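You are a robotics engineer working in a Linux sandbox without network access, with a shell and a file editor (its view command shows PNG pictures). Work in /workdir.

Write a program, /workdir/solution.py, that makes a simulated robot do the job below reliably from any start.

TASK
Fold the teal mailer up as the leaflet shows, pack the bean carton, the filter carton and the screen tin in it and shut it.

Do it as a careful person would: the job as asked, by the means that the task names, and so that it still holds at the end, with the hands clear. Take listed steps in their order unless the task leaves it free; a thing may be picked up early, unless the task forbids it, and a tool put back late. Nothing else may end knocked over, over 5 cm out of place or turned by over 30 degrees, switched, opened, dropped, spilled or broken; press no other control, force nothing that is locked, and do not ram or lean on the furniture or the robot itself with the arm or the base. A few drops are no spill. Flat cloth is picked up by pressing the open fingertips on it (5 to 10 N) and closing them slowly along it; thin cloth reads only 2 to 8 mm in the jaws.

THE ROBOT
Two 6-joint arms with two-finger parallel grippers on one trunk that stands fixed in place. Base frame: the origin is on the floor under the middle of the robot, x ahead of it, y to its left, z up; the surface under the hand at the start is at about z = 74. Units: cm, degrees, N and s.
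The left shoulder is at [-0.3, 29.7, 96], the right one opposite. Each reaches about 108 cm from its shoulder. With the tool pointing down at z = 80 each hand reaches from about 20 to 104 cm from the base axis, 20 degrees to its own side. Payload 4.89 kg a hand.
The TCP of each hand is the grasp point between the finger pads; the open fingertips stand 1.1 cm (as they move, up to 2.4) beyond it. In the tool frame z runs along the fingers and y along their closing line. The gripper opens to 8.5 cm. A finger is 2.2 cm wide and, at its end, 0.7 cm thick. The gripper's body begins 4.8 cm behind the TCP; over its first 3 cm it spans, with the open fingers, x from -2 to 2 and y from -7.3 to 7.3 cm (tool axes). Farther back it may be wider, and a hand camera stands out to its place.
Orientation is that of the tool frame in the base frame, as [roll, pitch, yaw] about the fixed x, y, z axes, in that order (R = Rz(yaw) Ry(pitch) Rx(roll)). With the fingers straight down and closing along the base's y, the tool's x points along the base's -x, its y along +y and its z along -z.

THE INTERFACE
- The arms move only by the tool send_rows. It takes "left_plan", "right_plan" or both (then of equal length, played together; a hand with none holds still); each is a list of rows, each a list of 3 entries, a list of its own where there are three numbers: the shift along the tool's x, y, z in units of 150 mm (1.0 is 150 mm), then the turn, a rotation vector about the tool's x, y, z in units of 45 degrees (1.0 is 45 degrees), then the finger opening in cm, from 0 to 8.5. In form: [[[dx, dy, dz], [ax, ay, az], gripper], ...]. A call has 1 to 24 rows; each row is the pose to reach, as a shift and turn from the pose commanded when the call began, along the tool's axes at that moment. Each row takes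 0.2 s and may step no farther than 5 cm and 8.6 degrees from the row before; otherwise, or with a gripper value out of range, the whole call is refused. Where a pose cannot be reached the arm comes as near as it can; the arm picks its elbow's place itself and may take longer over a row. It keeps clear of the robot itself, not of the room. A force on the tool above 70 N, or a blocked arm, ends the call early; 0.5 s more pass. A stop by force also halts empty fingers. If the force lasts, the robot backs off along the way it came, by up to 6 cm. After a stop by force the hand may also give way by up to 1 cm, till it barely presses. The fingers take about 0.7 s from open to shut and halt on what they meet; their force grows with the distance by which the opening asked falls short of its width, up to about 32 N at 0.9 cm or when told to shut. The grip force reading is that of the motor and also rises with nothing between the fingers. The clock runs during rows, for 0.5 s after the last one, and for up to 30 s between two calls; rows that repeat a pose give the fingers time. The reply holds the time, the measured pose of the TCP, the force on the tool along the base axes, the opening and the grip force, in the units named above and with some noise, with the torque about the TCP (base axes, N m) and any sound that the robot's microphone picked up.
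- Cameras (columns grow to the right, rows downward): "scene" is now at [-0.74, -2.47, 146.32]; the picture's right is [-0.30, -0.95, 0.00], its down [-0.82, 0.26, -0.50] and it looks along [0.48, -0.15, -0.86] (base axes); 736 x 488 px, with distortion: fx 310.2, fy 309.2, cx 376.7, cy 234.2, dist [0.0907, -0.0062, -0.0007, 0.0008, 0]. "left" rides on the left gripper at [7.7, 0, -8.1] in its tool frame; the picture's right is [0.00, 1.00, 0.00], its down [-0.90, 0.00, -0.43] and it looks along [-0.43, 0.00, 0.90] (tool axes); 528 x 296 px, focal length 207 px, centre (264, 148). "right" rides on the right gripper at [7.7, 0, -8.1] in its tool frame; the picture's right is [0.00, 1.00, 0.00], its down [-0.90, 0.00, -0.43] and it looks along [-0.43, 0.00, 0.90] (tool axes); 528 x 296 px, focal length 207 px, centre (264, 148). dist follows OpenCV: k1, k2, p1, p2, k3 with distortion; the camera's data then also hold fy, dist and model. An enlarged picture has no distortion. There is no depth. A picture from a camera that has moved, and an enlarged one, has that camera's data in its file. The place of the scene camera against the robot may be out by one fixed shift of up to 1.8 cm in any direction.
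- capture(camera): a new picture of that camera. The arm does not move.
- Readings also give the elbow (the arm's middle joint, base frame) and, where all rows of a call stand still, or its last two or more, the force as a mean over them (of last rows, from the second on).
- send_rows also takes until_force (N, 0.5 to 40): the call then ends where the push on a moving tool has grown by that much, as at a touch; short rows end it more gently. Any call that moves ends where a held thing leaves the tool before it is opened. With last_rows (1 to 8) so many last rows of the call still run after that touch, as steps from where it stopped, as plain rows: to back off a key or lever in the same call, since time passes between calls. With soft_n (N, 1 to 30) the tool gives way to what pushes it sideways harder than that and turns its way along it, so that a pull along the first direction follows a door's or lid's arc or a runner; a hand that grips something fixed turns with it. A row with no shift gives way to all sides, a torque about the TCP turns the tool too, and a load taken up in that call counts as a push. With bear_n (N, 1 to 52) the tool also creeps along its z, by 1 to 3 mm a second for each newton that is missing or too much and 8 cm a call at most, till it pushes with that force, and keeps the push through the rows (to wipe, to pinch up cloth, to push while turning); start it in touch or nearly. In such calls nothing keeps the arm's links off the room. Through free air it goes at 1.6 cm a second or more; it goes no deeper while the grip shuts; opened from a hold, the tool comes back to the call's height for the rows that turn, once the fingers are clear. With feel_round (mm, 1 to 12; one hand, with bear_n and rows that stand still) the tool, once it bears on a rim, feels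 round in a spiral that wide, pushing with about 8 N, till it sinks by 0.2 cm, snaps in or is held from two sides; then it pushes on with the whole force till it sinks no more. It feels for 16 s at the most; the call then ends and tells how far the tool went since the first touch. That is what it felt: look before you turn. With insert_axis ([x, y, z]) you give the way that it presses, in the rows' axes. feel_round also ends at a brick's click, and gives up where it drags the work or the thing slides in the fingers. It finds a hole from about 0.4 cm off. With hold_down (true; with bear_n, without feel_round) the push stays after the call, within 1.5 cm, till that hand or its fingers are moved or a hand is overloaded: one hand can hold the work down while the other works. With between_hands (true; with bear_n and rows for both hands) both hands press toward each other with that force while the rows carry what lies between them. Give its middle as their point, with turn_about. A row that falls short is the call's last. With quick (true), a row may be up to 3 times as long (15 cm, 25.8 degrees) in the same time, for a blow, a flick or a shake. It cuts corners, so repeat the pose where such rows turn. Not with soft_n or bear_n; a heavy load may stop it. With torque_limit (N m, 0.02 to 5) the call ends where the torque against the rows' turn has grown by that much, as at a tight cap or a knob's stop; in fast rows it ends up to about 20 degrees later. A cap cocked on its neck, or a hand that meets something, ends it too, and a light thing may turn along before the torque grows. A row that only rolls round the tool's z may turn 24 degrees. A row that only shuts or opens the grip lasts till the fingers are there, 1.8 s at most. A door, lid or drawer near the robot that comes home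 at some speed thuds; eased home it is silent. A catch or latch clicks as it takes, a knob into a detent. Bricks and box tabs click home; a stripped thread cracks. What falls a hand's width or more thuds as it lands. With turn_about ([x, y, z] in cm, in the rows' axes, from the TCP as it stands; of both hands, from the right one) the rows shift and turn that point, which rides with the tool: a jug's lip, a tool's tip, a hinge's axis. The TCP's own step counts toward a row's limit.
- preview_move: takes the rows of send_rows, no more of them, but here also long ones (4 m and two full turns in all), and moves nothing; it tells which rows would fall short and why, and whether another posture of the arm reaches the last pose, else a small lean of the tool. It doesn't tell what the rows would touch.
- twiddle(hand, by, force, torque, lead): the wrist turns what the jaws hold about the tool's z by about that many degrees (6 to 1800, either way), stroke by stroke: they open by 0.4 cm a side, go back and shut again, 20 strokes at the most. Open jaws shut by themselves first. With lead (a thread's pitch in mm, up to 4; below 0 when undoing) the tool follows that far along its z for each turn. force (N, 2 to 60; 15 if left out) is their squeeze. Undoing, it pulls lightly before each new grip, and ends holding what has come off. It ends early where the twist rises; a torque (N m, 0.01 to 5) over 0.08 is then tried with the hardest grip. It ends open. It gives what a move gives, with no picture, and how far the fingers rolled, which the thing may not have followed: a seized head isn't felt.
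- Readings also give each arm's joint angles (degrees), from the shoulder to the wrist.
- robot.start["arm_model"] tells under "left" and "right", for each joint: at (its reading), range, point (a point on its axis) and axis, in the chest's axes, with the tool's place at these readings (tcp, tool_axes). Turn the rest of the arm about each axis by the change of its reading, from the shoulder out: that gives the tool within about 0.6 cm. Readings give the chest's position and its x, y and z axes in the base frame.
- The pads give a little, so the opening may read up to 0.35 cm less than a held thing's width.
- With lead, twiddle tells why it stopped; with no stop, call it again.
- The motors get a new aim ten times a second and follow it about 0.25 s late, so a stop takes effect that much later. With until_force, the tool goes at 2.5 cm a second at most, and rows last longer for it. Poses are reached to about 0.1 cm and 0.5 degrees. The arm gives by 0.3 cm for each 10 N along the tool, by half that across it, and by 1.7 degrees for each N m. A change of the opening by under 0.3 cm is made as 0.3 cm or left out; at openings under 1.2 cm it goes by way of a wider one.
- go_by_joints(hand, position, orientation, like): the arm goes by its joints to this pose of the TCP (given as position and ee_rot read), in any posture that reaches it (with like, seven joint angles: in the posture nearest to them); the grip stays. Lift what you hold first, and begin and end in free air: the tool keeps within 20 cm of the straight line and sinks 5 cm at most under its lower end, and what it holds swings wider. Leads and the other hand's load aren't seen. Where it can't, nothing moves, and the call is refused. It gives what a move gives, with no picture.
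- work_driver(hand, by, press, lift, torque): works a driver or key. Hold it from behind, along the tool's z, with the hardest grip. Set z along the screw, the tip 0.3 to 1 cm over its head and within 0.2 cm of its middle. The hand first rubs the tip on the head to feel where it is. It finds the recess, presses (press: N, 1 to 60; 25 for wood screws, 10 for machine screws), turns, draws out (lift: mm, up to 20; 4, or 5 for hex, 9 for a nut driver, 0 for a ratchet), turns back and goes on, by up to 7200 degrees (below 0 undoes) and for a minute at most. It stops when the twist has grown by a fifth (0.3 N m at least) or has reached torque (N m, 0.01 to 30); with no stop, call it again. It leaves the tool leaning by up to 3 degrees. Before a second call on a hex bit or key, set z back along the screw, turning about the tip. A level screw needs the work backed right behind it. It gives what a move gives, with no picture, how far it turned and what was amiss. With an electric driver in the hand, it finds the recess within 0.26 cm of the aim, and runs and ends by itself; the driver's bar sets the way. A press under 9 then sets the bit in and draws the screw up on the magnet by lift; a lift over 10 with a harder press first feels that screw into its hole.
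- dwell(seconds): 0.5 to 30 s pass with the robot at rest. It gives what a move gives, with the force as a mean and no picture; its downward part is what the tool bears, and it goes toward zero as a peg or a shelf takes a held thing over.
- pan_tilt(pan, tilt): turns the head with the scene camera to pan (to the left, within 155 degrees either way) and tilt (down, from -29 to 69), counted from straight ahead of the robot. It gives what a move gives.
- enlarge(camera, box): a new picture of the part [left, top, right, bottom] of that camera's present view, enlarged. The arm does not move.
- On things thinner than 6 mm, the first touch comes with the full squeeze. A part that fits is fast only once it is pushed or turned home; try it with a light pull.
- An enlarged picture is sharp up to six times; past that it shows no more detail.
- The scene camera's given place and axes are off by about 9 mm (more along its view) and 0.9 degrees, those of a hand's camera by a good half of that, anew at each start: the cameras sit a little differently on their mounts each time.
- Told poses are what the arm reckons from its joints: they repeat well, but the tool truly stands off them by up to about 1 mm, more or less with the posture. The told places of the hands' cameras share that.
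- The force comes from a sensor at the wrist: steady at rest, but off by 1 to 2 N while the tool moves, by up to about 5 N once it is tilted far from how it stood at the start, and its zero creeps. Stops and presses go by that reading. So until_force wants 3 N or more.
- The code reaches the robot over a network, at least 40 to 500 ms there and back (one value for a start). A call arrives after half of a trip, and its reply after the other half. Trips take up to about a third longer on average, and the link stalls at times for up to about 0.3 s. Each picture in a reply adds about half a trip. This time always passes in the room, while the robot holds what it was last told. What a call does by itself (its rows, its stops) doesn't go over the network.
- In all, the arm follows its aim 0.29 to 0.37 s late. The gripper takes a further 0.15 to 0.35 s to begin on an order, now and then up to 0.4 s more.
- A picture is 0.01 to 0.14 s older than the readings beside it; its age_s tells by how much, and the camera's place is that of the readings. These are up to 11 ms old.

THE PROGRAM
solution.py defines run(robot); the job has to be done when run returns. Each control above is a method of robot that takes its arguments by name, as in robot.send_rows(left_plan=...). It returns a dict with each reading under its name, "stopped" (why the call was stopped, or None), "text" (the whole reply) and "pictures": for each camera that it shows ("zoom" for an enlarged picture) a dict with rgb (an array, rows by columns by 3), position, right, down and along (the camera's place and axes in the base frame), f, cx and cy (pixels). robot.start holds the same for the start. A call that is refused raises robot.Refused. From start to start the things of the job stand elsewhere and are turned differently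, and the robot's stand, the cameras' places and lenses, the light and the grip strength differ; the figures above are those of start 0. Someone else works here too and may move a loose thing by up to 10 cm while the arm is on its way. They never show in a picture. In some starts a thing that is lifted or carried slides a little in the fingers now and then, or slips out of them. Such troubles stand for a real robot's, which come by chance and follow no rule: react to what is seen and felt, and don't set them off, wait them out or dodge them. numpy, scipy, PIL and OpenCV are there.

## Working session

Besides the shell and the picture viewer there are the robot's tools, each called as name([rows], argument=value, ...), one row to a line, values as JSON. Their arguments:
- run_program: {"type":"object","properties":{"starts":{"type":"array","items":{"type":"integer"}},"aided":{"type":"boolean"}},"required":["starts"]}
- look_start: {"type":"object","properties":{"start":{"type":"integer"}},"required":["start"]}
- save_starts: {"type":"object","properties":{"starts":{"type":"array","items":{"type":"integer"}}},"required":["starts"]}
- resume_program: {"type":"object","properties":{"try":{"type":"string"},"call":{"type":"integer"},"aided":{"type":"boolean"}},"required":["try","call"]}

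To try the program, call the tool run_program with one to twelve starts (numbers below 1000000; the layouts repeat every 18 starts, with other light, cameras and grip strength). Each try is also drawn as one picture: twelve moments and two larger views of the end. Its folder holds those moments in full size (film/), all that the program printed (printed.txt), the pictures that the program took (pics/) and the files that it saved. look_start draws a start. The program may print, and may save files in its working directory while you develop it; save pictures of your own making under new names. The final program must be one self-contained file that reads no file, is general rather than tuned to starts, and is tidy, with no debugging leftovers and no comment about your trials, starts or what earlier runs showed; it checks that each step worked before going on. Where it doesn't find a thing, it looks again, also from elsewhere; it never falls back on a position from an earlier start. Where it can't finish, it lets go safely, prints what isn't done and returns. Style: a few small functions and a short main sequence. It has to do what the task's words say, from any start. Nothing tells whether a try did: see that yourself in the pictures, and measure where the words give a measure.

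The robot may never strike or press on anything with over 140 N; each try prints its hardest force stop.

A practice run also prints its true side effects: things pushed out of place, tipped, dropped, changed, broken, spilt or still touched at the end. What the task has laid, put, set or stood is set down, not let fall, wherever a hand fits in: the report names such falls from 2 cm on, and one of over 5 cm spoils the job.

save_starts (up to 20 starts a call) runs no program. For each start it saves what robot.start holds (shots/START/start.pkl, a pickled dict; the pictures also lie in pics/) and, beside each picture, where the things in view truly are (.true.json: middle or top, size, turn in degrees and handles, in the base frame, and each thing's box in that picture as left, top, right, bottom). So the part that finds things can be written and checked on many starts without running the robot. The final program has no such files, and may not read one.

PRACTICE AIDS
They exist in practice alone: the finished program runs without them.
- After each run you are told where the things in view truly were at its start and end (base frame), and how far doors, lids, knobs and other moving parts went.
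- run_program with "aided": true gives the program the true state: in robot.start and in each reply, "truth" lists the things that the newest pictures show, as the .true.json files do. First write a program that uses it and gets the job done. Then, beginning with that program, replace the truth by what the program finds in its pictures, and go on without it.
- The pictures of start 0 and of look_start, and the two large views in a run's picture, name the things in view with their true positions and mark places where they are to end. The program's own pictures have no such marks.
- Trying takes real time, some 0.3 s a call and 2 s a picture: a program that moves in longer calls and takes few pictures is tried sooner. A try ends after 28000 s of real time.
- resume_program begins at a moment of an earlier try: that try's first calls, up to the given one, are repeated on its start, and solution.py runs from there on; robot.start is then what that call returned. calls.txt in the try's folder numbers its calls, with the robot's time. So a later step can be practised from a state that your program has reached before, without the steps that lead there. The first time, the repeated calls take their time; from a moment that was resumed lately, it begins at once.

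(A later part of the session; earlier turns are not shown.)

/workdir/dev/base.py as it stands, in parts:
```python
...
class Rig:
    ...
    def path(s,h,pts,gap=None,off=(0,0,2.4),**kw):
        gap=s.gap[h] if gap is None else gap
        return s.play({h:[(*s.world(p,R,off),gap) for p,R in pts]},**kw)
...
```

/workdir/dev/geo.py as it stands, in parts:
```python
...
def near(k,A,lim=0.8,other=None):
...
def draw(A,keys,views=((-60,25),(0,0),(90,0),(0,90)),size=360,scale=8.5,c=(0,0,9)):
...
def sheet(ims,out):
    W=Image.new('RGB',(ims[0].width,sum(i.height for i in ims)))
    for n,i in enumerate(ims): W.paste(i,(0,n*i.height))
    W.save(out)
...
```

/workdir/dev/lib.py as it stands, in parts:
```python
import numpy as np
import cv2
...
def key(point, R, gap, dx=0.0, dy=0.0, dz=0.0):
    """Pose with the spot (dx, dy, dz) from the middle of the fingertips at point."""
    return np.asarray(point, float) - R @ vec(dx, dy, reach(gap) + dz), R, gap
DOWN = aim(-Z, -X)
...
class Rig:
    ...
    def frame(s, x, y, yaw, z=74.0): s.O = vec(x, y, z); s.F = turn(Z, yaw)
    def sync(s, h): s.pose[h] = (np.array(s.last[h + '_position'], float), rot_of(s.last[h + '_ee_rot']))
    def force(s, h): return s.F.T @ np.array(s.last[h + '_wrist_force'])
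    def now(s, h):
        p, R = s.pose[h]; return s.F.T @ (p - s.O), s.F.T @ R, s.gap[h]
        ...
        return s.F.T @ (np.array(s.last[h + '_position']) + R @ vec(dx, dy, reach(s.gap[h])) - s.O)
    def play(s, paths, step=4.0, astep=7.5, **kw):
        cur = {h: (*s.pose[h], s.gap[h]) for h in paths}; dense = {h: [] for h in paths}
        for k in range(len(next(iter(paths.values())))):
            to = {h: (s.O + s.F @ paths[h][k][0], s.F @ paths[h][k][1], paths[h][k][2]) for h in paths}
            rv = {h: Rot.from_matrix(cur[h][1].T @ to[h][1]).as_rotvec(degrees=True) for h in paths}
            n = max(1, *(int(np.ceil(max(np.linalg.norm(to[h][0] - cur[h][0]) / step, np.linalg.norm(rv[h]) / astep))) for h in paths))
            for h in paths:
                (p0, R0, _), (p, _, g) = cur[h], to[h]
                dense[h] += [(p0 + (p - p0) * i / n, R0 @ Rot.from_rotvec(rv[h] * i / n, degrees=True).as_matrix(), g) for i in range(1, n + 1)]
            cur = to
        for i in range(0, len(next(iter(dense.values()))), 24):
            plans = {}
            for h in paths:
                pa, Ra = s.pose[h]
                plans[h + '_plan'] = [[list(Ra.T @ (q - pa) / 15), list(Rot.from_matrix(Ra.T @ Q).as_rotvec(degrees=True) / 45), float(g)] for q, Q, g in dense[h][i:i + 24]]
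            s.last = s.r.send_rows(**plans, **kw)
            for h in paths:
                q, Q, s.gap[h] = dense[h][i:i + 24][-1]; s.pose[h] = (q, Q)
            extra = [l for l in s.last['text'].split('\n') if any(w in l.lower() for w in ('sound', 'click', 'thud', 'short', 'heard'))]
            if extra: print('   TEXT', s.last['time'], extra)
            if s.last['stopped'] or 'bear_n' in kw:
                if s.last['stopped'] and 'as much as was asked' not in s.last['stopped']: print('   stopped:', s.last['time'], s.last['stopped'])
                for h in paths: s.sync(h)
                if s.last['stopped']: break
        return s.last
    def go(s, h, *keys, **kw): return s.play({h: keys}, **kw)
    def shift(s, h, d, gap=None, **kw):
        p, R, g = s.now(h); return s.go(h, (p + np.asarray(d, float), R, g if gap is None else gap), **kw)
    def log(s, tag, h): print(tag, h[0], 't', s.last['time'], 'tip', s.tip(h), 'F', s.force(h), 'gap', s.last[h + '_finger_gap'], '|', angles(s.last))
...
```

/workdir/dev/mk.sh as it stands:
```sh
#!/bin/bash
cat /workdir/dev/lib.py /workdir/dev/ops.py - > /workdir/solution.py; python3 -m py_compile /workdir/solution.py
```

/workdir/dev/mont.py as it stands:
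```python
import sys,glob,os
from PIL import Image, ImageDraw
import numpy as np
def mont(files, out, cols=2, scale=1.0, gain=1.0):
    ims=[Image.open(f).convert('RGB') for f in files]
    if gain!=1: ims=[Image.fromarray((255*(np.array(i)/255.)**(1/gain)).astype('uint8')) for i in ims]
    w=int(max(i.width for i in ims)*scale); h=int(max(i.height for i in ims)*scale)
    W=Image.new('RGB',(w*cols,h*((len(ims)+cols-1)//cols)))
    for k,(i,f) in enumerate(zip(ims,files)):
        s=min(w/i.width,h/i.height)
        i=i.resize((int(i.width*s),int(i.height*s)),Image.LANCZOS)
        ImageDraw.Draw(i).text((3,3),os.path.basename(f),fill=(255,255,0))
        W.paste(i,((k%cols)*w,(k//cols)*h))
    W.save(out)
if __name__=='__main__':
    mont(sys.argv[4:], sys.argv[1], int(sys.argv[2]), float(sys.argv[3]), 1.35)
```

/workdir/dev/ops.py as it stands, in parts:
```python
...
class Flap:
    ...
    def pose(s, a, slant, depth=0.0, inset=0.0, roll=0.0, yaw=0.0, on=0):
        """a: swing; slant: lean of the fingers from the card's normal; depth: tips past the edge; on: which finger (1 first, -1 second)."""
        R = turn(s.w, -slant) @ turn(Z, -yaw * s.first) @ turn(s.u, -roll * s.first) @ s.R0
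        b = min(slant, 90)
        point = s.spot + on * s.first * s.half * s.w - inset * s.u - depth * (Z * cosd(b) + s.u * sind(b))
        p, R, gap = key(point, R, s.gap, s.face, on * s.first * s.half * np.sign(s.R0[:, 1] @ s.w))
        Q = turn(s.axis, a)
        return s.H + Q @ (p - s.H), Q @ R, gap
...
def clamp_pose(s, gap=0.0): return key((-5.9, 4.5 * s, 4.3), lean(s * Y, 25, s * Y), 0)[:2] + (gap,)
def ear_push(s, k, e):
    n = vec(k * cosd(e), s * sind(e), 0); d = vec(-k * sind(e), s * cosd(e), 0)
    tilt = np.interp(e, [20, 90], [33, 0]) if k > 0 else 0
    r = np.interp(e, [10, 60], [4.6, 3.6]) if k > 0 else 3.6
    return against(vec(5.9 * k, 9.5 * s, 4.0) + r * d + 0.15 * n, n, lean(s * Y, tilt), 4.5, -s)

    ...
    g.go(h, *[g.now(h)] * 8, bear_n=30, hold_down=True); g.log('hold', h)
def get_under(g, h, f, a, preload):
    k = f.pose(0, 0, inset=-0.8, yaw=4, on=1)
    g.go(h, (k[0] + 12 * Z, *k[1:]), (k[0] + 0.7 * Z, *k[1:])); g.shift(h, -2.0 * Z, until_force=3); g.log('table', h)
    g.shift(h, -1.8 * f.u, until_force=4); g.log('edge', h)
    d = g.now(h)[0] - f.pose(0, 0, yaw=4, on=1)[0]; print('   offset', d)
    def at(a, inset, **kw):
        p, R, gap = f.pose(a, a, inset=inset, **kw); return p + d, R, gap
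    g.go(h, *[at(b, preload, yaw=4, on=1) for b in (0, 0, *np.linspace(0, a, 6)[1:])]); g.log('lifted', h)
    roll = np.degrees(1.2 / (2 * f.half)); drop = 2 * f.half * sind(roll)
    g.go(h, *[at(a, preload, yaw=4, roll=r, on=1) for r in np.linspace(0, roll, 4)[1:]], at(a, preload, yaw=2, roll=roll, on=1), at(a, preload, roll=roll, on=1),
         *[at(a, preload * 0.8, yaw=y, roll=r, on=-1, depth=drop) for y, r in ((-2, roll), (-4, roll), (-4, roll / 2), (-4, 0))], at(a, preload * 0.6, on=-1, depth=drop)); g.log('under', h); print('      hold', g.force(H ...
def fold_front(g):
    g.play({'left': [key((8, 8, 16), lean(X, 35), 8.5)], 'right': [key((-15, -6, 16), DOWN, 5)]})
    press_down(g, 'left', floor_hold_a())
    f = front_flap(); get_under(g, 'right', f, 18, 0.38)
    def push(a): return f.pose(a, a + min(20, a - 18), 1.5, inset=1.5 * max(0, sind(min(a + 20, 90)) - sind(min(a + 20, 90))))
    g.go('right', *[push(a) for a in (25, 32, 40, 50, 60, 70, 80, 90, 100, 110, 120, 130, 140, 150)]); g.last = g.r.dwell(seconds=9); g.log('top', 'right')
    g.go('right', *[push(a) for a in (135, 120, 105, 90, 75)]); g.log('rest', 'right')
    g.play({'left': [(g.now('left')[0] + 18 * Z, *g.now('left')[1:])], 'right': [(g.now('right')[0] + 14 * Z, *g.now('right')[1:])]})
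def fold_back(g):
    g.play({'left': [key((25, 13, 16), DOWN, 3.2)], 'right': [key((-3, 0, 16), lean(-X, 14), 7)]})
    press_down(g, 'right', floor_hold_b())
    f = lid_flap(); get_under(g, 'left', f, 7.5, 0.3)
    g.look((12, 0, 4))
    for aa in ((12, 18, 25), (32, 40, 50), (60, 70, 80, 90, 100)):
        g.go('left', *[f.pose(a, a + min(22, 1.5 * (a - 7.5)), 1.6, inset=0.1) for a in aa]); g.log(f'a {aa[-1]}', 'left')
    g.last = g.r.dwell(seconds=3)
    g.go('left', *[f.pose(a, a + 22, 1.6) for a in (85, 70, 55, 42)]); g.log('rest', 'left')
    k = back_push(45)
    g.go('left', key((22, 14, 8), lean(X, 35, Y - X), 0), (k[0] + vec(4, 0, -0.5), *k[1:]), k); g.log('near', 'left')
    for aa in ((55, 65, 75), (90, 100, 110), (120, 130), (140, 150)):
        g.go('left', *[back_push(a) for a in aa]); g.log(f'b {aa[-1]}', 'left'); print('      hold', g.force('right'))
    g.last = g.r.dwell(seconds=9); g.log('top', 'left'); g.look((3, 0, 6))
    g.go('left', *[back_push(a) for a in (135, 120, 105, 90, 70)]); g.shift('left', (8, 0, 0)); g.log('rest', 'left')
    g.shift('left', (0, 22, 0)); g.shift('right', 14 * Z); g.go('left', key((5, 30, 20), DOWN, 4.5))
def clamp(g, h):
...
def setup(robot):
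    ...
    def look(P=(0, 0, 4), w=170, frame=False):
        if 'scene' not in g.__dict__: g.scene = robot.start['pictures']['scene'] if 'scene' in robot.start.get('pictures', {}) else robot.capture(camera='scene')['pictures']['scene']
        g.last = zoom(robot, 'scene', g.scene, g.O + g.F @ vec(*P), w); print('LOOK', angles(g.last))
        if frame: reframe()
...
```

resume_program(try="017_start14", call=18, aided=true)

```text
start 14: the program ran to its end; ended at 49 s after 4 calls; force stops 0; side effects: gift box is still touched; picture: runs/018_start14/film.png
truly, at the start (base frame, cm): teal mailer middle [45.3, 11.8, 74.1], turned -85.0 degrees; bean carton middle [70.0, -27.3, 74.9], turned 141.0 degrees; teal mailer inside top [45.7, 11.9, 74.3], turned -85.0 degrees; filter carton middle [58.4, -16.4, 74.8], turned 18.0 degrees; screen tin middle [48.2, -20.7, 74.8], turned 115.0 degrees; brew glass middle [65.1, -38.5, 79.0], turned -90.0 degrees; teal mailer left lid wing middle [63.1, 24.9, 74.1], turned to 0.0 degrees (shut 90.0, open 0.0); coffee flask middle [55.1, -38.6, 77.9], turned -90.0 degrees; water tank middle [65.1, -47.7, 79.6], turned -90.0 degrees; teal mailer left back ear middle [53.5, 24.8, 74.1], turned to 0.0 degrees (shut 90.0, open 0.0); teal mailer lid middle [64.1, 13.6, 74.1], turned to -0.0 degrees (shut 90.0, open 0.0); glass rack middle [65.1, -43.1, 75.7], turned -90.0 degrees; teal mailer tuck flap middle [73.1, 14.4, 74.1], turned to -0.0 degrees (shut 90.0, open 0.0); teal mailer back wall middle [54.8, 12.7, 74.1], turned to -0.0 degrees (shut 90.0, open 0.0); drip sieve middle [55.1, -48.1, 74.7], turned -90.0 degrees; flask funnel middle [45.1, -38.6, 74.8], turned -90.0 degrees
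truly, at the end (base frame, cm): teal mailer middle [45.2, 11.8, 74.1], turned -84.0 degrees; screen tin middle [48.2, -20.7, 74.8], turned 115.0 degrees; teal mailer front wall middle [39.1, 11.2, 77.8], turned to 86.8 degrees (shut 90.0, open 0.0); teal mailer left lid wing middle [62.9, 25.0, 74.2], turned to 0.0 degrees (shut 90.0, open 0.0); teal mailer back wall middle [54.7, 12.7, 74.1], turned to -0.0 degrees (shut 90.0, open 0.0); teal mailer left front ear middle [37.3, 23.1, 77.6], turned to -12.5 degrees (shut 90.0, open 0.0); teal mailer right front ear middle [39.7, -0.9, 77.6], turned to -12.5 degrees (shut 90.0, open 0.0); teal mailer tuck flap middle [73.0, 14.5, 74.2], turned to 0.0 degrees (shut 90.0, open 0.0); teal mailer left outer wall middle [43.8, 25.2, 74.2], turned to 0.0 degrees (shut 90.0, open 0.0); teal mailer right outer wall middle [46.5, -1.7, 74.1], turned to 0.0 degrees (shut 90.0, open 0.0); teal mailer lid middle [64.0, 13.6, 74.2], turned to -0.0 degrees (shut 90.0, open 0.0); teal mailer left back ear middle [53.3, 24.8, 74.2], turned to 0.0 degrees (shut 90.0, open 0.0); teal mailer right back ear middle [55.7, 0.6, 74.2], turned to 0.0 degrees (shut 90.0, open 0.0); teal mailer left wall top middle [43.4, 29.2, 74.2], turned to -0.0 degrees (shut 90.0, open 0.0); teal mailer right wall top middle [46.9, -5.6, 74.2], turned to -0.0 degrees (shut 90.0, open 0.0); teal mailer left inner wall middle [43.1, 33.1, 74.2], turned to -0.0 degrees (shut 90.0, open 0.0)
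truly, parts that move: teal mailer left lid wing turns from 90 (shut) to 0 (open) degrees: 0 at the start, 0 to 0 on the way, 0 at the end; teal mailer left back ear turns from 90 (shut) to 0 (open) degrees: 0 at the start, 0 to 0 on the way, 0 at the end; teal mailer lid turns from 90 (shut) to 0 (open) degrees: -0 at the start, -0 to -0 on the way, -0 at the end; teal mailer tuck flap turns from 90 (shut) to 0 (open) degrees: -0 at the start, -0 to -0 on the way, 0 at the end; teal mailer back wall turns from 90 (shut) to 0 (open) degrees: -0 at the start, -0 to -0 on the way, -0 at the end; teal mailer front wall turns from 90 (shut) to 0 (open) degrees: -0 at the start, -0 to 146.5 on the way, 86.8 at the end; teal mailer right front ear turns from 90 (shut) to 0 (open) degrees: -0 at the start, -27.7 to -0 on the way, -12.5 at the end; teal mailer left outer wall turns from 90 (shut) to 0 (open) degrees: -0 at the start, -0 to 0.1 on the way, 0 at the end
start l t 44.2 tip [24.42 13.05 14.54] F [-0.3   0.03  0.  ] gap 3.17 | fw=87 lfe=-12 rfe=-12 @[45.1, 11.8, 74.1] -84.0 0
[24.56 12.7   2.36] [24.56 12.7   0.  ]
down l t 46.2 tip [24.54 12.66  0.7 ] F [-0.22 -0.18  0.1 ] gap 3.17 | fw=87 lfe=-12 rfe=-12 @[45.2, 11.8, 74.1] -84.0 0
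time: 46.2
left_position: [68.19, 26.96, 77.06]
left_ee_rot: [-179.9, -0.2, -157.5]
left_wrist_force: [-0.2, -0.2, 0.1]
left_wrist_torque: [0.02, -0.02, 0.02]
left_finger_gap: 3.17
left_gripper_force: 0.0
left_joint angles: [1.4, 37.3, 0.0, 99.4, 136.6, 89.8, 24.0]
left_elbow: [31.79, 40.59, 129.8]
right_position: [42.64, 11.63, 76.01]
right_ee_rot: [-179.9, 13.9, -174.2]
right_wrist_force: [-9.8, -4.0, 27.2]
right_still pressing with: 30
right_wrist_torque: [-0.45, 0.28, -0.11]
right_finger_gap: 7.36
right_gripper_force: 12.4
right_joint angles: [47.2, 38.9, 0.0, 104.4, 153.7, 99.2, 40.6]
right_elbow: [23.58, -21.87, 129.1]
left joints allow a turn about the tool's z of: [200.0, -150.0]
chest position: [-0.06, -0.02, 96.01]
chest axes: [[1.0, 0.0, 0.0006], [0.0, 1.0, 0.0002], [-0.0006, -0.0002, 1.0]]
head pan, tilt: [-1.0, 53.5]
dwell l t 47.8 tip [24.54 12.66  0.72] F [-0.32 -0.17  0.3 ] gap 3.17 | fw=87 lfe=-12 rfe=-12 @[45.2, 11.8, 74.1] -84.0 0
table l t 49.3 tip [24.51 12.7   0.01] F [-0.6   0.06  0.3 ] gap 3.17 | fw=87 lfe=-12 rfe=-12 @[45.2, 11.8, 74.1] -84.0 0
time: 49.3
left_position: [68.15, 27.0, 76.37]
left_ee_rot: [-179.9, -0.1, -157.5]
left_wrist_force: [-0.6, 0.0, 0.3]
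left_wrist_torque: [0.0, -0.09, 0.02]
left_finger_gap: 3.17
left_gripper_force: 0.0
left_joint angles: [1.4, 38.0, 0.0, 99.6, 137.5, 89.9, 23.9]
left_elbow: [32.09, 40.69, 129.5]
right_position: [42.66, 11.62, 76.0]
right_ee_rot: [-180.0, 14.0, -174.2]
right_wrist_force: [-9.1, -3.7, 28.2]
right_still pressing with: 30
right_wrist_torque: [-0.37, 0.27, -0.07]
right_finger_gap: 7.
```

```bash
cd /workdir; python3 - <<'E'
s=open('dev/lib.py').read()
a=s.index('    def play(s, paths'); b=s.index('    def go(s, h, *keys')
new='''    def rows(s, paths, step, astep):
        """The paths cut into short steps: (index of the key aimed at, {hand: pose in the base frame})."""
        cur = {h: s.pose[h] for h in paths}; out = []
        for k in range(len(next(iter(paths.values())))):
            to = {h: (s.O + s.F @ paths[h][k][0], s.F @ paths[h][k][1]) for h in paths}
            rv = {h: Rot.from_matrix(cur[h][1].T @ to[h][1]).as_rotvec(degrees=True) for h in paths}
            n = max(1, *(int(np.ceil(max(np.linalg.norm(to[h][0] - cur[h][0]) / step, np.linalg.norm(rv[h]) / astep))) for h in paths))
            for f in np.arange(1, n + 1) / n:
                out.append((k, {h: (cur[h][0] + (to[h][0] - cur[h][0]) * f, cur[h][1] @ Rot.from_rotvec(rv[h] * f, degrees=True).as_matrix(), paths[h][k][2]) for h in paths}))
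            cur = to
        return out
    def play(s, paths, step=4.0, astep=7.5, **kw):
        rows = s.rows(paths, step, astep)
        while rows:
            part, rows = rows[:24], rows[24:]
            plans = {}
            for h in paths:
                pa, Ra = s.pose[h]
                plans[h + '_plan'] = [[list(Ra.T @ (q - pa) / 15), list(Rot.from_matrix(Ra.T @ Q).as_rotvec(degrees=True) / 45), float(g)] for q, Q, g in (r[h] for _, r in part)]
            s.last = s.r.send_rows(**plans, **kw)
            for h in paths:
                q, Q, s.gap[h] = part[-1][1][h]; s.pose[h] = (q, Q)
            extra = [l for l in s.last['text'].split('\\n') if any(w in l.lower() for w in ('sound', 'click', 'thud', 'short', 'heard', 'reach'))]
            if extra: print('   TEXT', s.last['time'], extra)
            why = s.last['stopped']
            if why or 'bear_n' in kw:
                if why and 'as much as was asked' not in why: print('   stopped:', s.last['time'], why)
                for h in paths: s.sync(h)
            if why and 'left the tool' in why:
                k = part[min(len(part), int(re.search(r'row (\\d+)', why).group(1))) - 1][0]
                return s.play({h: paths[h][k:] for h in paths}, step, astep, **kw)
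            if why: break
        for h in paths:
            off = np.linalg.norm(s.pose[h][0] - s.last[h + '_position'])
            if off > 0.3 and np.linalg.norm(s.force(h)) < 2.5: print('   resync', h, s.last['time'], round(off, 2)); s.sync(h)
        return s.last
'''
s=s[:a]+new+s[b:]
s=s.replace('import numpy as np','import re\nimport numpy as np',1)
open('dev/lib.py','w').write(s)
s=open('dev/ops.py').read()
s=s.replace("def get_under(g","def lift_off(g, h, by=14):\n    g.shift(h, 3.5 * Z); g.sync(h); g.shift(h, (by - 3.5) * Z)\ndef get_under(g")
s=s.replace("""    g.play({'left': [(g.now('left')[0] + 18 * Z, *g.now('left')[1:])], 'right': [(g.now('right')[0] + 14 * Z, *g.now('right')[1:])]})""","""    g.shift('right', 14 * Z); lift_off(g, 'left', 18)""")
s=s.replace("g.shift('right', 14 * Z); g.go('left', key((5, 30, 20), DOWN, 4.5))","lift_off(g, 'right'); g.go('left', key((5, 30, 20), DOWN, 4.5))")
open('dev/ops.py','w').write(s)
E
dev/mk.sh <<'EOF'
def run(robot):
    g = setup(robot); g.frame(45.1, 11.8, 5.7)
    g.gap['left'] = 3.2
    fold_back(g); g.look(frame=True)
EOF
```

```text
(no output)
```

resume_program(try="017_start14", call=14, aided=true)

```text
start 14: the program ran to its end; ended at 98 s after 31 calls; force stops 0; side effects: none; picture: runs/019_start14/film.png
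truly, at the start (base frame, cm): teal mailer middle [45.3, 11.8, 74.1], turned -85.0 degrees; bean carton middle [70.0, -27.3, 74.9], turned 141.0 degrees; teal mailer inside top [45.7, 11.9, 74.3], turned -85.0 degrees; filter carton middle [58.4, -16.4, 74.8], turned 18.0 degrees; screen tin middle [48.2, -20.7, 74.8], turned 115.0 degrees; brew glass middle [65.1, -38.5, 79.0], turned -90.0 degrees; teal mailer left lid wing middle [63.1, 24.9, 74.1], turned to 0.0 degrees (shut 90.0, open 0.0); coffee flask middle [55.1, -38.6, 77.9], turned -90.0 degrees; water tank middle [65.1, -47.7, 79.6], turned -90.0 degrees; teal mailer left back ear middle [53.5, 24.8, 74.1], turned to 0.0 degrees (shut 90.0, open 0.0); teal mailer lid middle [64.1, 13.6, 74.1], turned to -0.0 degrees (shut 90.0, open 0.0); glass rack middle [65.1, -43.1, 75.7], turned -90.0 degrees; teal mailer tuck flap middle [73.1, 14.4, 74.1], turned to -0.0 degrees (shut 90.0, open 0.0); teal mailer back wall middle [54.8, 12.7, 74.1], turned to -0.0 degrees (shut 90.0, open 0.0); drip sieve middle [55.1, -48.1, 74.7], turned -90.0 degrees; flask funnel middle [45.1, -38.6, 74.8], turned -90.0 degrees
truly, at the end (base frame, cm): teal mailer middle [45.3, 11.8, 74.1], turned -84.0 degrees; bean carton middle [70.0, -27.3, 74.9], turned 141.0 degrees; teal mailer inside top [45.7, 11.8, 74.3], turned -84.0 degrees; filter carton middle [58.4, -16.4, 74.8], turned 18.0 degrees; screen tin middle [48.2, -20.7, 74.8], turned 115.0 degrees; teal mailer front wall middle [39.2, 11.2, 77.8], turned to 86.8 degrees (shut 90.0, open 0.0); teal mailer left front ear middle [37.4, 23.2, 77.6], turned to -12.5 degrees (shut 90.0, open 0.0); teal mailer right front ear middle [39.8, -0.9, 77.6], turned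 to -12.5 degrees (shut 90.0, open 0.0); teal mailer back wall middle [54.8, 12.8, 74.2], turned to 0.0 degrees (shut 90.0, open 0.0); teal mailer left outer wall middle [43.9, 25.2, 74.2], turned to 0.0 degrees (shut 90.0, open 0.0); teal mailer right outer wall middle [46.6, -1.6, 74.2], turned to 0.0 degrees (shut 90.0, open 0.0); teal mailer left back ear middle [53.4, 24.8, 74.2], turned to 0.0 degrees (shut 90.0, open 0.0); teal mailer right back ear middle [55.8, 0.7, 74.2], turned to 0.0 degrees (shut 90.0, open 0.0); teal mailer left wall top middle [43.5, 29.2, 74.2], turned to -0.0 degrees (shut 90.0, open 0.0); teal mailer right wall top middle [47.0, -5.6, 74.2], turned to -0.0 degrees (shut 90.0, open 0.0); teal mailer left inner wall middle [43.2, 33.1, 74.2], turned to -0.0 degrees (shut 90.0, open 0.0)
truly, parts that move: teal mailer left lid wing turns from 90 (shut) to 0 (open) degrees: 0 at the start, 0 to 0 on the way, 0 at the end; teal mailer left back ear turns from 90 (shut) to 0 (open) degrees: 0 at the start, 0 to 0 on the way, 0 at the end; teal mailer lid turns from 90 (shut) to 0 (open) degrees: -0 at the start, -0 to -0 on the way, -0 at the end; teal mailer tuck flap turns from 90 (shut) to 0 (open) degrees: -0 at the start, -0 to -0 on the way, 0 at the end; teal mailer back wall turns from 90 (shut) to 0 (open) degrees: -0 at the start, -0 to -0 on the way, 0 at the end; teal mailer front wall turns from 90 (shut) to 0 (open) degrees: -0 at the start, -0 to 146.5 on the way, 86.8 at the end; teal mailer right front ear turns from 90 (shut) to 0 (open) degrees: -0 at the start, -27.7 to -0 on the way, -12.5 at the end; teal mailer left outer wall turns from 90 (shut) to 0 (open) degrees: -0 at the start, -0 to 0.1 on the way, 0 at the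 end
t 41.9 tip [-2.15  0.15  0.59] F [-0.6   0.06  1.8 ] gap 7.04 | fw=87 lfe=-12 rfe=-12 @[45.1, 11.8, 74.1] -84.0 0
hold r t 44.3 tip [-2.05  0.22  0.38] F [-11.46  -3.08  29.1 ] gap 7.44 | fw=87 lfe=-12 rfe=-12 @[45.1, 11.8, 74.1] -84.0 0
table l t 48.2 tip [24.48 12.83  0.01] F [ 0.36 -0.44  0.4 ] gap 3.17 | fw=87 lfe=-12 rfe=-12 @[45.2, 11.8, 74.1] -84.0 0
edge l t 49.4 tip [24.26 12.75  0.04] F [0.  0.  0.2] gap 3.17 | fw=87 lfe=-12 rfe=-12 @[45.2, 11.8, 74.1] -84.0 0
   offset [0.45 0.33 0.04]
lifted l t 51.5 tip [23.94 12.66  2.12] F [-0.06  0.41 -0.7 ] gap 3.17 | fw=87 lfe=-12 rfe=-12 @[45.2, 11.8, 74.1] -84.0 0
under l t 54.4 tip [23.89 12.62  0.92] F [ 0.3  -0.03 -0.1 ] gap 3.17 | fw=87 lfe=-12 rfe=-12 @[45.2, 11.8, 74.1] -84.0 0
      hold [-8.96 -2.22 28.6 ]
LOOK fw=87 lfe=-12 rfe=-12 @[45.2, 11.8, 74.1] -84.0 0
a 25 l t 56.3 tip [21.51 11.92  5.08] F [ 0.29 -0.13 -1.4 ] gap 3.17 | fw=87 lfe=-12 rfe=-12 @[45.2, 11.8, 74.1] -84.0 0
a 50 l t 57.7 tip [17.23 11.62 10.87] F [ 0.59 -0.16 -1.3 ] gap 3.17 | fw=87 lfe=-12 rfe=-12 @[45.2, 11.8, 74.1] -84.0 0
a 100 l t 59.6 tip [ 4.48 11.27 14.56] F [ 0.71  0.03 -0.8 ] gap 3.17 | fw=87 lfe=-12 rfe=-12 @[45.2, 11.8, 74.1] -84.0 0
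rest l t 65.1 tip [18.91 11.68  9.26] F [ 0.42  0.16 -0.7 ] gap 3.17 | fw=87 lfe=-12 rfe=-12 @[45.2, 11.8, 74.1] -84.0 0
near l t 69.2 tip [11.09  4.99  2.99] F [ 0.11  0.09 -0.9 ] gap 0.0 | fw=87 lfe=-12 rfe=-12 @[45.2, 11.8, 74.1] -84.0 0
b 75 l t 70.6 tip [8.31 4.96 5.3 ] F [-0.02 -0.2  -1.1 ] gap 0.0 | fw=87 lfe=-12 rfe=-12 @[45.2, 11.8, 74.1] -84.0 0
      hold [-6.94 -2.02 28.3 ]
b 110 l t 71.9 tip [4.34 4.95 5.6 ] F [-0.15 -0.49 -0.7 ] gap 0.0 | fw=87 lfe=-12 rfe=-12 @[45.2, 11.8, 74.1] -84.0 0
      hold [-6.93 -1.92 28.4 ]
b 130 l t 73.0 tip [2.38 5.   4.53] F [-0.5   0.05 -0.6 ] gap 0.0 | fw=87 lfe=-12 rfe=-12 @[45.2, 11.8, 74.1] -84.0 0
      hold [-7.15 -2.2  28.7 ]
b 150 l t 74.3 tip [1.25 4.99 3.29] F [-0.31 -0.07 -1.5 ] gap 0.0 | fw=87 lfe=-12 rfe=-12 @[45.2, 11.8, 74.1] -84.0 0
      hold [-7.04 -2.11 28.7 ]
top l t 84.0 tip [1.24 4.98 3.28] F [-0.28  0.23 -1.2 ] gap 0.0 | fw=87 lfe=-12 rfe=-12 @[45.3, 11.8, 74.1] -84.0 0
LOOK fw=87 lfe=-12 rfe=-12 @[45.3, 11.8, 74.1] -84.0 0
rest l t 87.2 tip [16.88  4.97  5.03] F [-0.43 -0.26 -0.3 ] gap 0.0 | fw=87 lfe=-12 rfe=-12 @[45.3, 11.8, 74.1] -84.0 0
   stopped: 91.0 stopped in row 1 (right hand): the held thing left the tool; the commanded pose is now the measured one
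LOOK fw=87 lfe=-12 rfe=-12 @[45.3, 11.8, 74.1] -84.0 0
```

```bash
cd /workdir; python3 - <<'E'
s=open('dev/ops.py').read()
a=s.index('def get_under(g'); b=s.index('    roll = np.degrees')
new='''def lean_on(g, h, way, force, reach_by=1.8):
    """Move along way till the fingers press on something with that force; returns the give that this took."""
    rest = g.force(h)
    for _ in range(4):
        g.shift(h, reach_by * way, until_force=4); g.shift(h, 0.25 * way); push = (rest - g.force(h)) @ way; g.log(f'edge {push:.1f}', h)
        if push > 3:
            more = np.clip((force - push) / 25, -0.2, 0.2); g.shift(h, more * way); return force / 25
        reach_by = 1.0
def get_under(g, h, f, a, force):
    k = f.pose(0, 0, inset=-0.8, yaw=4, on=1)
    g.go(h, (k[0] + 12 * Z, *k[1:]), (k[0] + 0.7 * Z, *k[1:])); g.shift(h, -1.6 * Z, until_force=3); g.log('table', h)
    g.shift(h, 0.06 * Z)
    preload = lean_on(g, h, -f.u, force)
    d = g.now(h)[0] - f.pose(0, 0, yaw=4, on=1, inset=preload)[0]; print('   offset', d)
    def at(a, inset, **kw):
        p, R, gap = f.pose(a, a, inset=inset, **kw); return p + d, R, gap
    g.go(h, *[at(b, preload, yaw=4, on=1) for b in np.linspace(0, a, 6)[1:]]); g.log('lifted', h)
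'''
s=s[:a]+new+s[b:]
s=s.replace("f, 18, 0.38)","f, 18, 9.5)").replace("f, 7.5, 0.3)","f, 7.5, 7.5)")
open('dev/ops.py','w').write(s)
E
dev/mk.sh <<'EOF'
def run(robot):
    g = setup(robot); g.frame(45.1, 11.8, 5.7)
    g.gap['left'] = 3.2
    fold_back(g); g.look(frame=True)
EOF
```

```text
(no output)
```

resume_program(try="017_start14", call=14, aided=true)

```text
start 14: the program ran to its end; ended at 99 s after 34 calls; force stops 0; side effects: none; picture: runs/020_start14/film.png
truly, at the start (base frame, cm): teal mailer middle [45.3, 11.8, 74.1], turned -85.0 degrees; bean carton middle [70.0, -27.3, 74.9], turned 141.0 degrees; teal mailer inside top [45.7, 11.9, 74.3], turned -85.0 degrees; filter carton middle [58.4, -16.4, 74.8], turned 18.0 degrees; screen tin middle [48.2, -20.7, 74.8], turned 115.0 degrees; brew glass middle [65.1, -38.5, 79.0], turned -90.0 degrees; teal mailer left lid wing middle [63.1, 24.9, 74.1], turned to 0.0 degrees (shut 90.0, open 0.0); coffee flask middle [55.1, -38.6, 77.9], turned -90.0 degrees; water tank middle [65.1, -47.7, 79.6], turned -90.0 degrees; teal mailer left back ear middle [53.5, 24.8, 74.1], turned to 0.0 degrees (shut 90.0, open 0.0); teal mailer lid middle [64.1, 13.6, 74.1], turned to -0.0 degrees (shut 90.0, open 0.0); glass rack middle [65.1, -43.1, 75.7], turned -90.0 degrees; teal mailer tuck flap middle [73.1, 14.4, 74.1], turned to -0.0 degrees (shut 90.0, open 0.0); teal mailer back wall middle [54.8, 12.7, 74.1], turned to -0.0 degrees (shut 90.0, open 0.0); drip sieve middle [55.1, -48.1, 74.7], turned -90.0 degrees; flask funnel middle [45.1, -38.6, 74.8], turned -90.0 degrees
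truly, at the end (base frame, cm): teal mailer middle [45.2, 11.8, 74.1], turned -84.0 degrees; bean carton middle [70.0, -27.3, 74.9], turned 141.0 degrees; teal mailer inside top [45.6, 11.9, 74.3], turned -84.0 degrees; filter carton middle [58.4, -16.4, 74.8], turned 18.0 degrees; screen tin middle [48.2, -20.7, 74.8], turned 115.0 degrees; teal mailer front wall middle [39.2, 11.2, 77.8], turned to 86.8 degrees (shut 90.0, open 0.0); teal mailer lid middle [56.8, 13.0, 85.4], turned to -29.4 degrees (shut 90.0, open 0.0); teal mailer back wall middle [52.0, 12.5, 77.7], turned to 76.1 degrees (shut 90.0, open 0.0); teal mailer left front ear middle [37.4, 23.2, 77.6], turned to -12.5 degrees (shut 90.0, open 0.0); teal mailer right front ear middle [39.8, -0.9, 77.6], turned to -12.5 degrees (shut 90.0, open 0.0); teal mailer left lid wing middle [55.6, 24.4, 85.4], turned to 1.2 degrees (shut 90.0, open 0.0); teal mailer right lid wing middle [57.9, 1.6, 85.4], turned to -0.0 degrees (shut 90.0, open 0.0); teal mailer left back ear middle [50.8, 24.6, 77.6], turned to -0.7 degrees (shut 90.0, open 0.0); teal mailer right back ear middle [53.2, 0.4, 77.6], turned to -0.7 degrees (shut 90.0, open 0.0); teal mailer tuck flap middle [63.0, 13.6, 92.0], turned to -0.0 degrees (shut 90.0, open 0.0); teal mailer left outer wall middle [43.9, 25.2, 74.2], turned to 0.0 degrees (shut 90.0, open 0.0)
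truly, parts that move: teal mailer left lid wing turns from 90 (shut) to 0 (open) degrees: 0 at the start, 0 to 6.6 on the way, 1.2 at the end; teal mailer left back ear turns from 90 (shut) to 0 (open) degrees: 0 at the start, -14.7 to 0 on the way, -0.7 at the end; teal mailer lid turns from 90 (shut) to 0 (open) degrees: -0 at the start, -56.9 to 18.3 on the way, -29.4 at the end; teal mailer tuck flap turns from 90 (shut) to 0 (open) degrees: -0 at the start, -0 to -0 on the way, -0 at the end; teal mailer back wall turns from 90 (shut) to 0 (open) degrees: -0 at the start, -0 to 142.2 on the way, 76.1 at the end; teal mailer front wall turns from 90 (shut) to 0 (open) degrees: 86.8 at the start, 86.8 to 86.8 on the way, 86.8 at the end; teal mailer right front ear turns from 90 (shut) to 0 (open) degrees: -12.5 at the start, -12.5 to -12.5 on the way, -12.5 at the end; teal mailer left front ear turns from 90 (shut) to 0 (open) degrees: -12.5 at the start, -12.5 to -12.5 on the way, -12.5 at the end
edge 7.2 l t 50.8 tip [24.01 12.56  0.12] F [ 6.4   2.68 -0.2 ] gap 3.17 | fw=87 lfe=-12 rfe=-12 @[45.2, 11.8, 74.1] -84.0 0
   offset [0.23 0.13 0.03]
lifted l t 53.5 tip [23.82 12.53  2.28] F [ 6.06  2.31 -0.4 ] gap 3.17 | bw=5 fw=87 lfe=-12 llw=1 l=4 rfe=-12 @[45.2, 11.8, 74.1] -84.0 0
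under l t 56.2 tip [23.77 12.59  1.1 ] F [ 5.64  5.17 -0.5 ] gap 3.12 | bw=3 fw=87 lfe=-12 llw=7 l=4 rfe=-12 @[45.2, 11.8, 74.1] -84.0 0
      hold [-10.04  -2.92  28.2 ]
LOOK bw=3 fw=87 lfe=-12 llw=7 l=4 rfe=-12 @[45.2, 11.8, 74.1] -84.0 0
a 25 l t 58.1 tip [21.61 11.98  5.19] F [ 4.27  1.48 -1.1 ] gap 3.17 | bw=14 fw=87 lfe=-12 llw=6 l=18 rfe=-12 @[45.2, 11.8, 74.1] -84.0 0
a 50 l t 59.5 tip [17.2  11.61 10.96] F [ 1.88 -0.29 -2.2 ] gap 3.17 | bw=40 fw=87 lfe=-12 llw=5 l=17 rfe=-12 @[45.2, 11.8, 74.1] -84.0 0
a 100 l t 61.2 tip [ 4.5  11.32 14.69] F [ 1.62 -0.87 -1.3 ] gap 3.17 | bw=93 fw=87 lfe=-12 llw=3 l=14 rfe=-12 @[45.2, 11.8, 74.1] -84.0 0
rest l t 66.6 tip [18.91 11.76  9.4 ] F [ 0.45 -0.55 -1.1 ] gap 3.17 | bw=44 fw=87 lfe=-12 llw=1 l=6 rfe=-12 @[45.2, 11.8, 74.1] -84.0 0
near l t 71.6 tip [11.08  5.02  3.05] F [ 0.12  0.19 -0.7 ] gap 0.0 | bw=56 fw=87 lfe=-12 llw=1 l=6 rfe=-12 @[45.2, 11.8, 74.1] -84.0 0
b 75 l t 72.9 tip [8.3  5.01 5.34] F [ 0.96 -0.5  -2.  ] gap 0.0 | bw=73 fw=87 lfe=-12 llw=1 l=6 rfe=-12 @[45.2, 11.8, 74.1] -84.0 0
      hold [-7.33 -2.99 27.6 ]
b 110 l t 74.2 tip [4.37 5.   5.59] F [ 3.88 -0.39 -1.4 ] gap 0.0 | bw=109 fw=87 lfe=-12 llw=1 l=5 rfe=-12 @[45.2, 11.8, 74.1] -84.0 0
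      hold [-7.33 -2.99 27.9 ]
b 130 l t 75.4 tip [2.87 5.02 4.93] F [12.53 -1.35  4.9 ] gap 0.0 | bw=124 fw=87 lfe=-12 llw=1 l=-22 rfe=-12 @[45.2, 11.8, 74.1] -84.0 0
      hold [-9.23 -2.9  27.2 ]
b 150 l t 76.5 tip [1.72 5.03 3.92] F [11.58  0.25 13.9 ] gap 0.0 | bw=140 fw=87 lbe=-9 lfe=-12 llw=1 l=-53 rbe=-9 rfe=-12 @[45.2, 11.8, 74.1] -84.0 0
      hold [-8.85 -3.04 27.4 ]
top l t 86.2 tip [1.58 5.03 3.76] F [ 9.01  0.71 10.5 ] gap 0.0 | bw=142 fw=87 lbe=-15 lfe=-12 llw=1 l=-57 rbe=-15 rfe=-12 @[45.2, 11.8, 74.1] -84.0 0
LOOK bw=142 fw=87 lbe=-15 lfe=-12 llw=1 l=-57 rbe=-15 rfe=-12 @[45.2, 11.8, 74.1] -84.0 0
rest l t 90.3 tip [16.9   5.05  5.17] F [ 0.18 -0.22 -0.6 ] gap 0.0 | bw=76 fw=87 lbe=-1 lfe=-12 llw=1 l=-29 rbe=-1 rfe=-12 @[45.2, 11.8, 74.1] -84.0 0
   stopped: 93.3 stopped in row 1 (right hand): the held thing left the tool; the commanded pose is now the measured one
LOOK bw=76 fw=87 lbe=-1 lfe=-12 llw=1 l=-29 rbe=-1 rfe=-12 @[45.2, 11.8, 74.1] -84.0 0
```

```bash
cd /workdir; ls runs/020_start14/pics; head -c 1500 runs/020_start14/printed.txt; python3 dev/mont.py /tmp/m.png 2 1 $(ls runs/020_start14/pics/*zoom.png | tail -2); tail -3 runs/020_start14/calls.txt
```

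```text
021_zoom.json
021_zoom.png
037_scene.json
037_scene.png
038_zoom.json
038_zoom.png
053_zoom.json
053_zoom.png
063_zoom.json
063_zoom.png
touch r t 41.9 tip [-2.12  0.12  0.58] F [-0.86  0.49  2.2 ] gap 7.04 | fw=87 lfe=-12 rfe=-12 @[45.1, 11.8, 74.1] -84.0 0
hold r t 44.2 tip [-2.07  0.18  0.4 ] F [-11.37  -3.19  28.4 ] gap 7.36 | fw=87 lfe=-12 rfe=-12 @[45.1, 11.8, 74.1] -84.0 0
table l t 47.6 tip [24.64 12.81  0.  ] F [0.84 0.32 2.2 ] gap 3.17 | fw=87 lfe=-12 rfe=-12 @[45.2, 11.8, 74.1] -84.0 0
edge 7.2 l t 50.8 tip [24.01 12.56  0.12] F [ 6.4   2.68 -0.2 ] gap 3.17 | fw=87 lfe=-12 rfe=-12 @[45.2, 11.8, 74.1] -84.0 0
   offset [0.23 0.13 0.03]
lifted l t 53.5 tip [23.82 12.53  2.28] F [ 6.06  2.31 -0.4 ] gap 3.17 | bw=5 fw=87 lfe=-12 llw=1 l=4 rfe=-12 @[45.2, 11.8, 74.1] -84.0 0
under l t 56.2 tip [23.77 12.59  1.1 ] F [ 5.64  5.17 -0.5 ] gap 3.12 | bw=3 fw=87 lfe=-12 llw=7 l=4 rfe=-12 @[45.2, 11.8, 74.1] -84.0 0
      hold [-10.04  -2.92  28.2 ]
LOOK bw=3 fw=87 lfe=-12 llw=7 l=4 rfe=-12 @[45.2, 11.8, 74.1] -84.0 0
a 25 l t 58.1 tip [21.61 11.98  5.19] F [ 4.27  1.48 -1.1 ] gap 3.17 | bw=14 fw=87 lfe=-12 llw=6 l=18 rfe=-12 @[45.2, 11.8, 74.1] -84.0 0
a 50 l t 59.5 tip [17.2  11.61 10.96] F [ 1.88 -0.29 -2.2 ] gap 3.17 | bw=40 fw=87 lfe=-12 llw=5 l=17 rfe=-12 @[45.2, 11.8, 74.1] -84.0 0
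a 100 l t 61.2 tip [ 4.5  11.32 14.69] F [ 1.62 -0.87 -1.3 ] gap 3.17 | bw=93 fw=87 lfe=-12 llw=3 l=14 rfe=-12 @[45.2, 11.8, 74.1] -84.0 0
rest l t 66.6 tip [18.91 11.76  9.4 ] F [ 0.45 -0.55 -1.1 ] gap 3.17 | bw=44 fw=87 lfe=-12 llw=1 l=6 rfe=-12 @[45.2, 11.8, 74.1] -84.0 0
near l t 71.6 tip [11.08  5.02  3.05] F [ 0.12  0.1946 95.6 s send_rows
47 99.1 s send_rows
48 99.2 s enlarge
```

View /tmp/m.png

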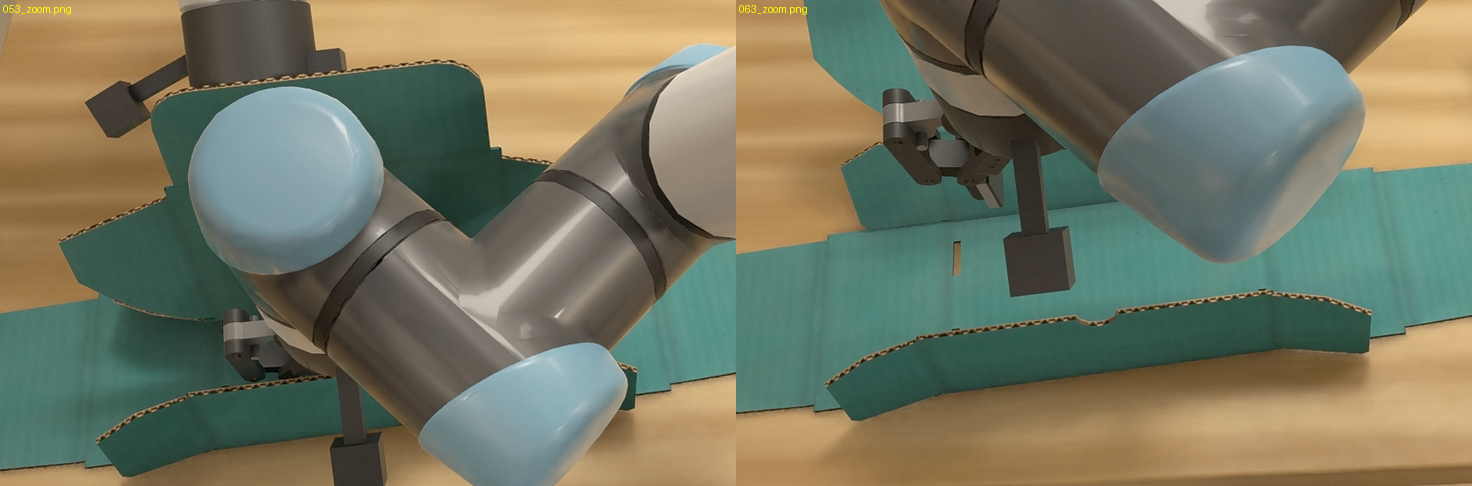

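```bash
cd /workdir; cat > /tmp/t3.py <<'E'
import sys; sys.path.insert(0,'/workdir/dev')
from geo import *
exec(open('/workdir/dev/ops.py').read())
A=dict(fw=87,bw=80,l=-29,lfe=-12,rfe=-12)
c=clamp_pose(-1)
print('clamp',near(clamp_pose(-1,4.0),A))
ims=[]
for k in (1,-1):
    for e in (-18,0,45,90,120,150):
        B=dict(A); B['lbe' if k>0 else 'lfe']=max(e,-12 if k<0 else 0)
        if k<0: B['lbe']=90
        kk=ear_push(1,k,e); print(k,e,near(kk,B,other=c))
        if e in (0,150): ims.append(draw(B,[kk,c]))
sheet(ims,'/tmp/m.png')
E
python3 /tmp/t3.py
```

```text
clamp 
1 -18 lbe/fol-:0.3 lbe/pad-:0.4 llw/cpl-:-0.1 llw/heel-:0.0 table/pad+:0.9 other/fol-:20.6
1 0 lbe/fol-:-0.1 lbe/pad-:-0.1 llw/heel-:0.8 liw/pad+:0.8 table/pad+:0.9 other/fol-:20.4
1 45 lbe/fol-:-0.1 lbe/pad-:-0.1 other/cpl-:18.0
1 90 lbe/fol-:0.0 lbe/heel-:0.4 lbe/spr-:0.7 other/cpl-:11.4
1 120 lbe/fol-:0.4 other/cpl-:9.9
1 150 lbe/fol-:0.7 other/cpl-:8.7
-1 -18 lfe/pad-:0.1 lfe/fol-:0.2 lfe/heel-:0.4 other/cpl-:12.0
-1 0 lfe/pad-:-0.1 lfe/fol-:-0.1 lfe/heel-:0.4 other/cpl-:12.6
-1 45 lfe/fol-:-0.1 lfe/pad-:0.3 lfe/heel-:0.7 other/cpl-:12.7
-1 90 lfe/fol-:0.0 lfe/heel-:0.4 lfe/pad-:0.7 other/cpl-:10.3
-1 120 lfe/fol-:0.1 lfe/heel-:0.6 lfe/pad-:0.7 other/cpl-:8.7
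-1 150 lfe/fol-:0.2 lfe/pad-:0.5 lfe/spr-:0.7 other/cpl-:6.8
```

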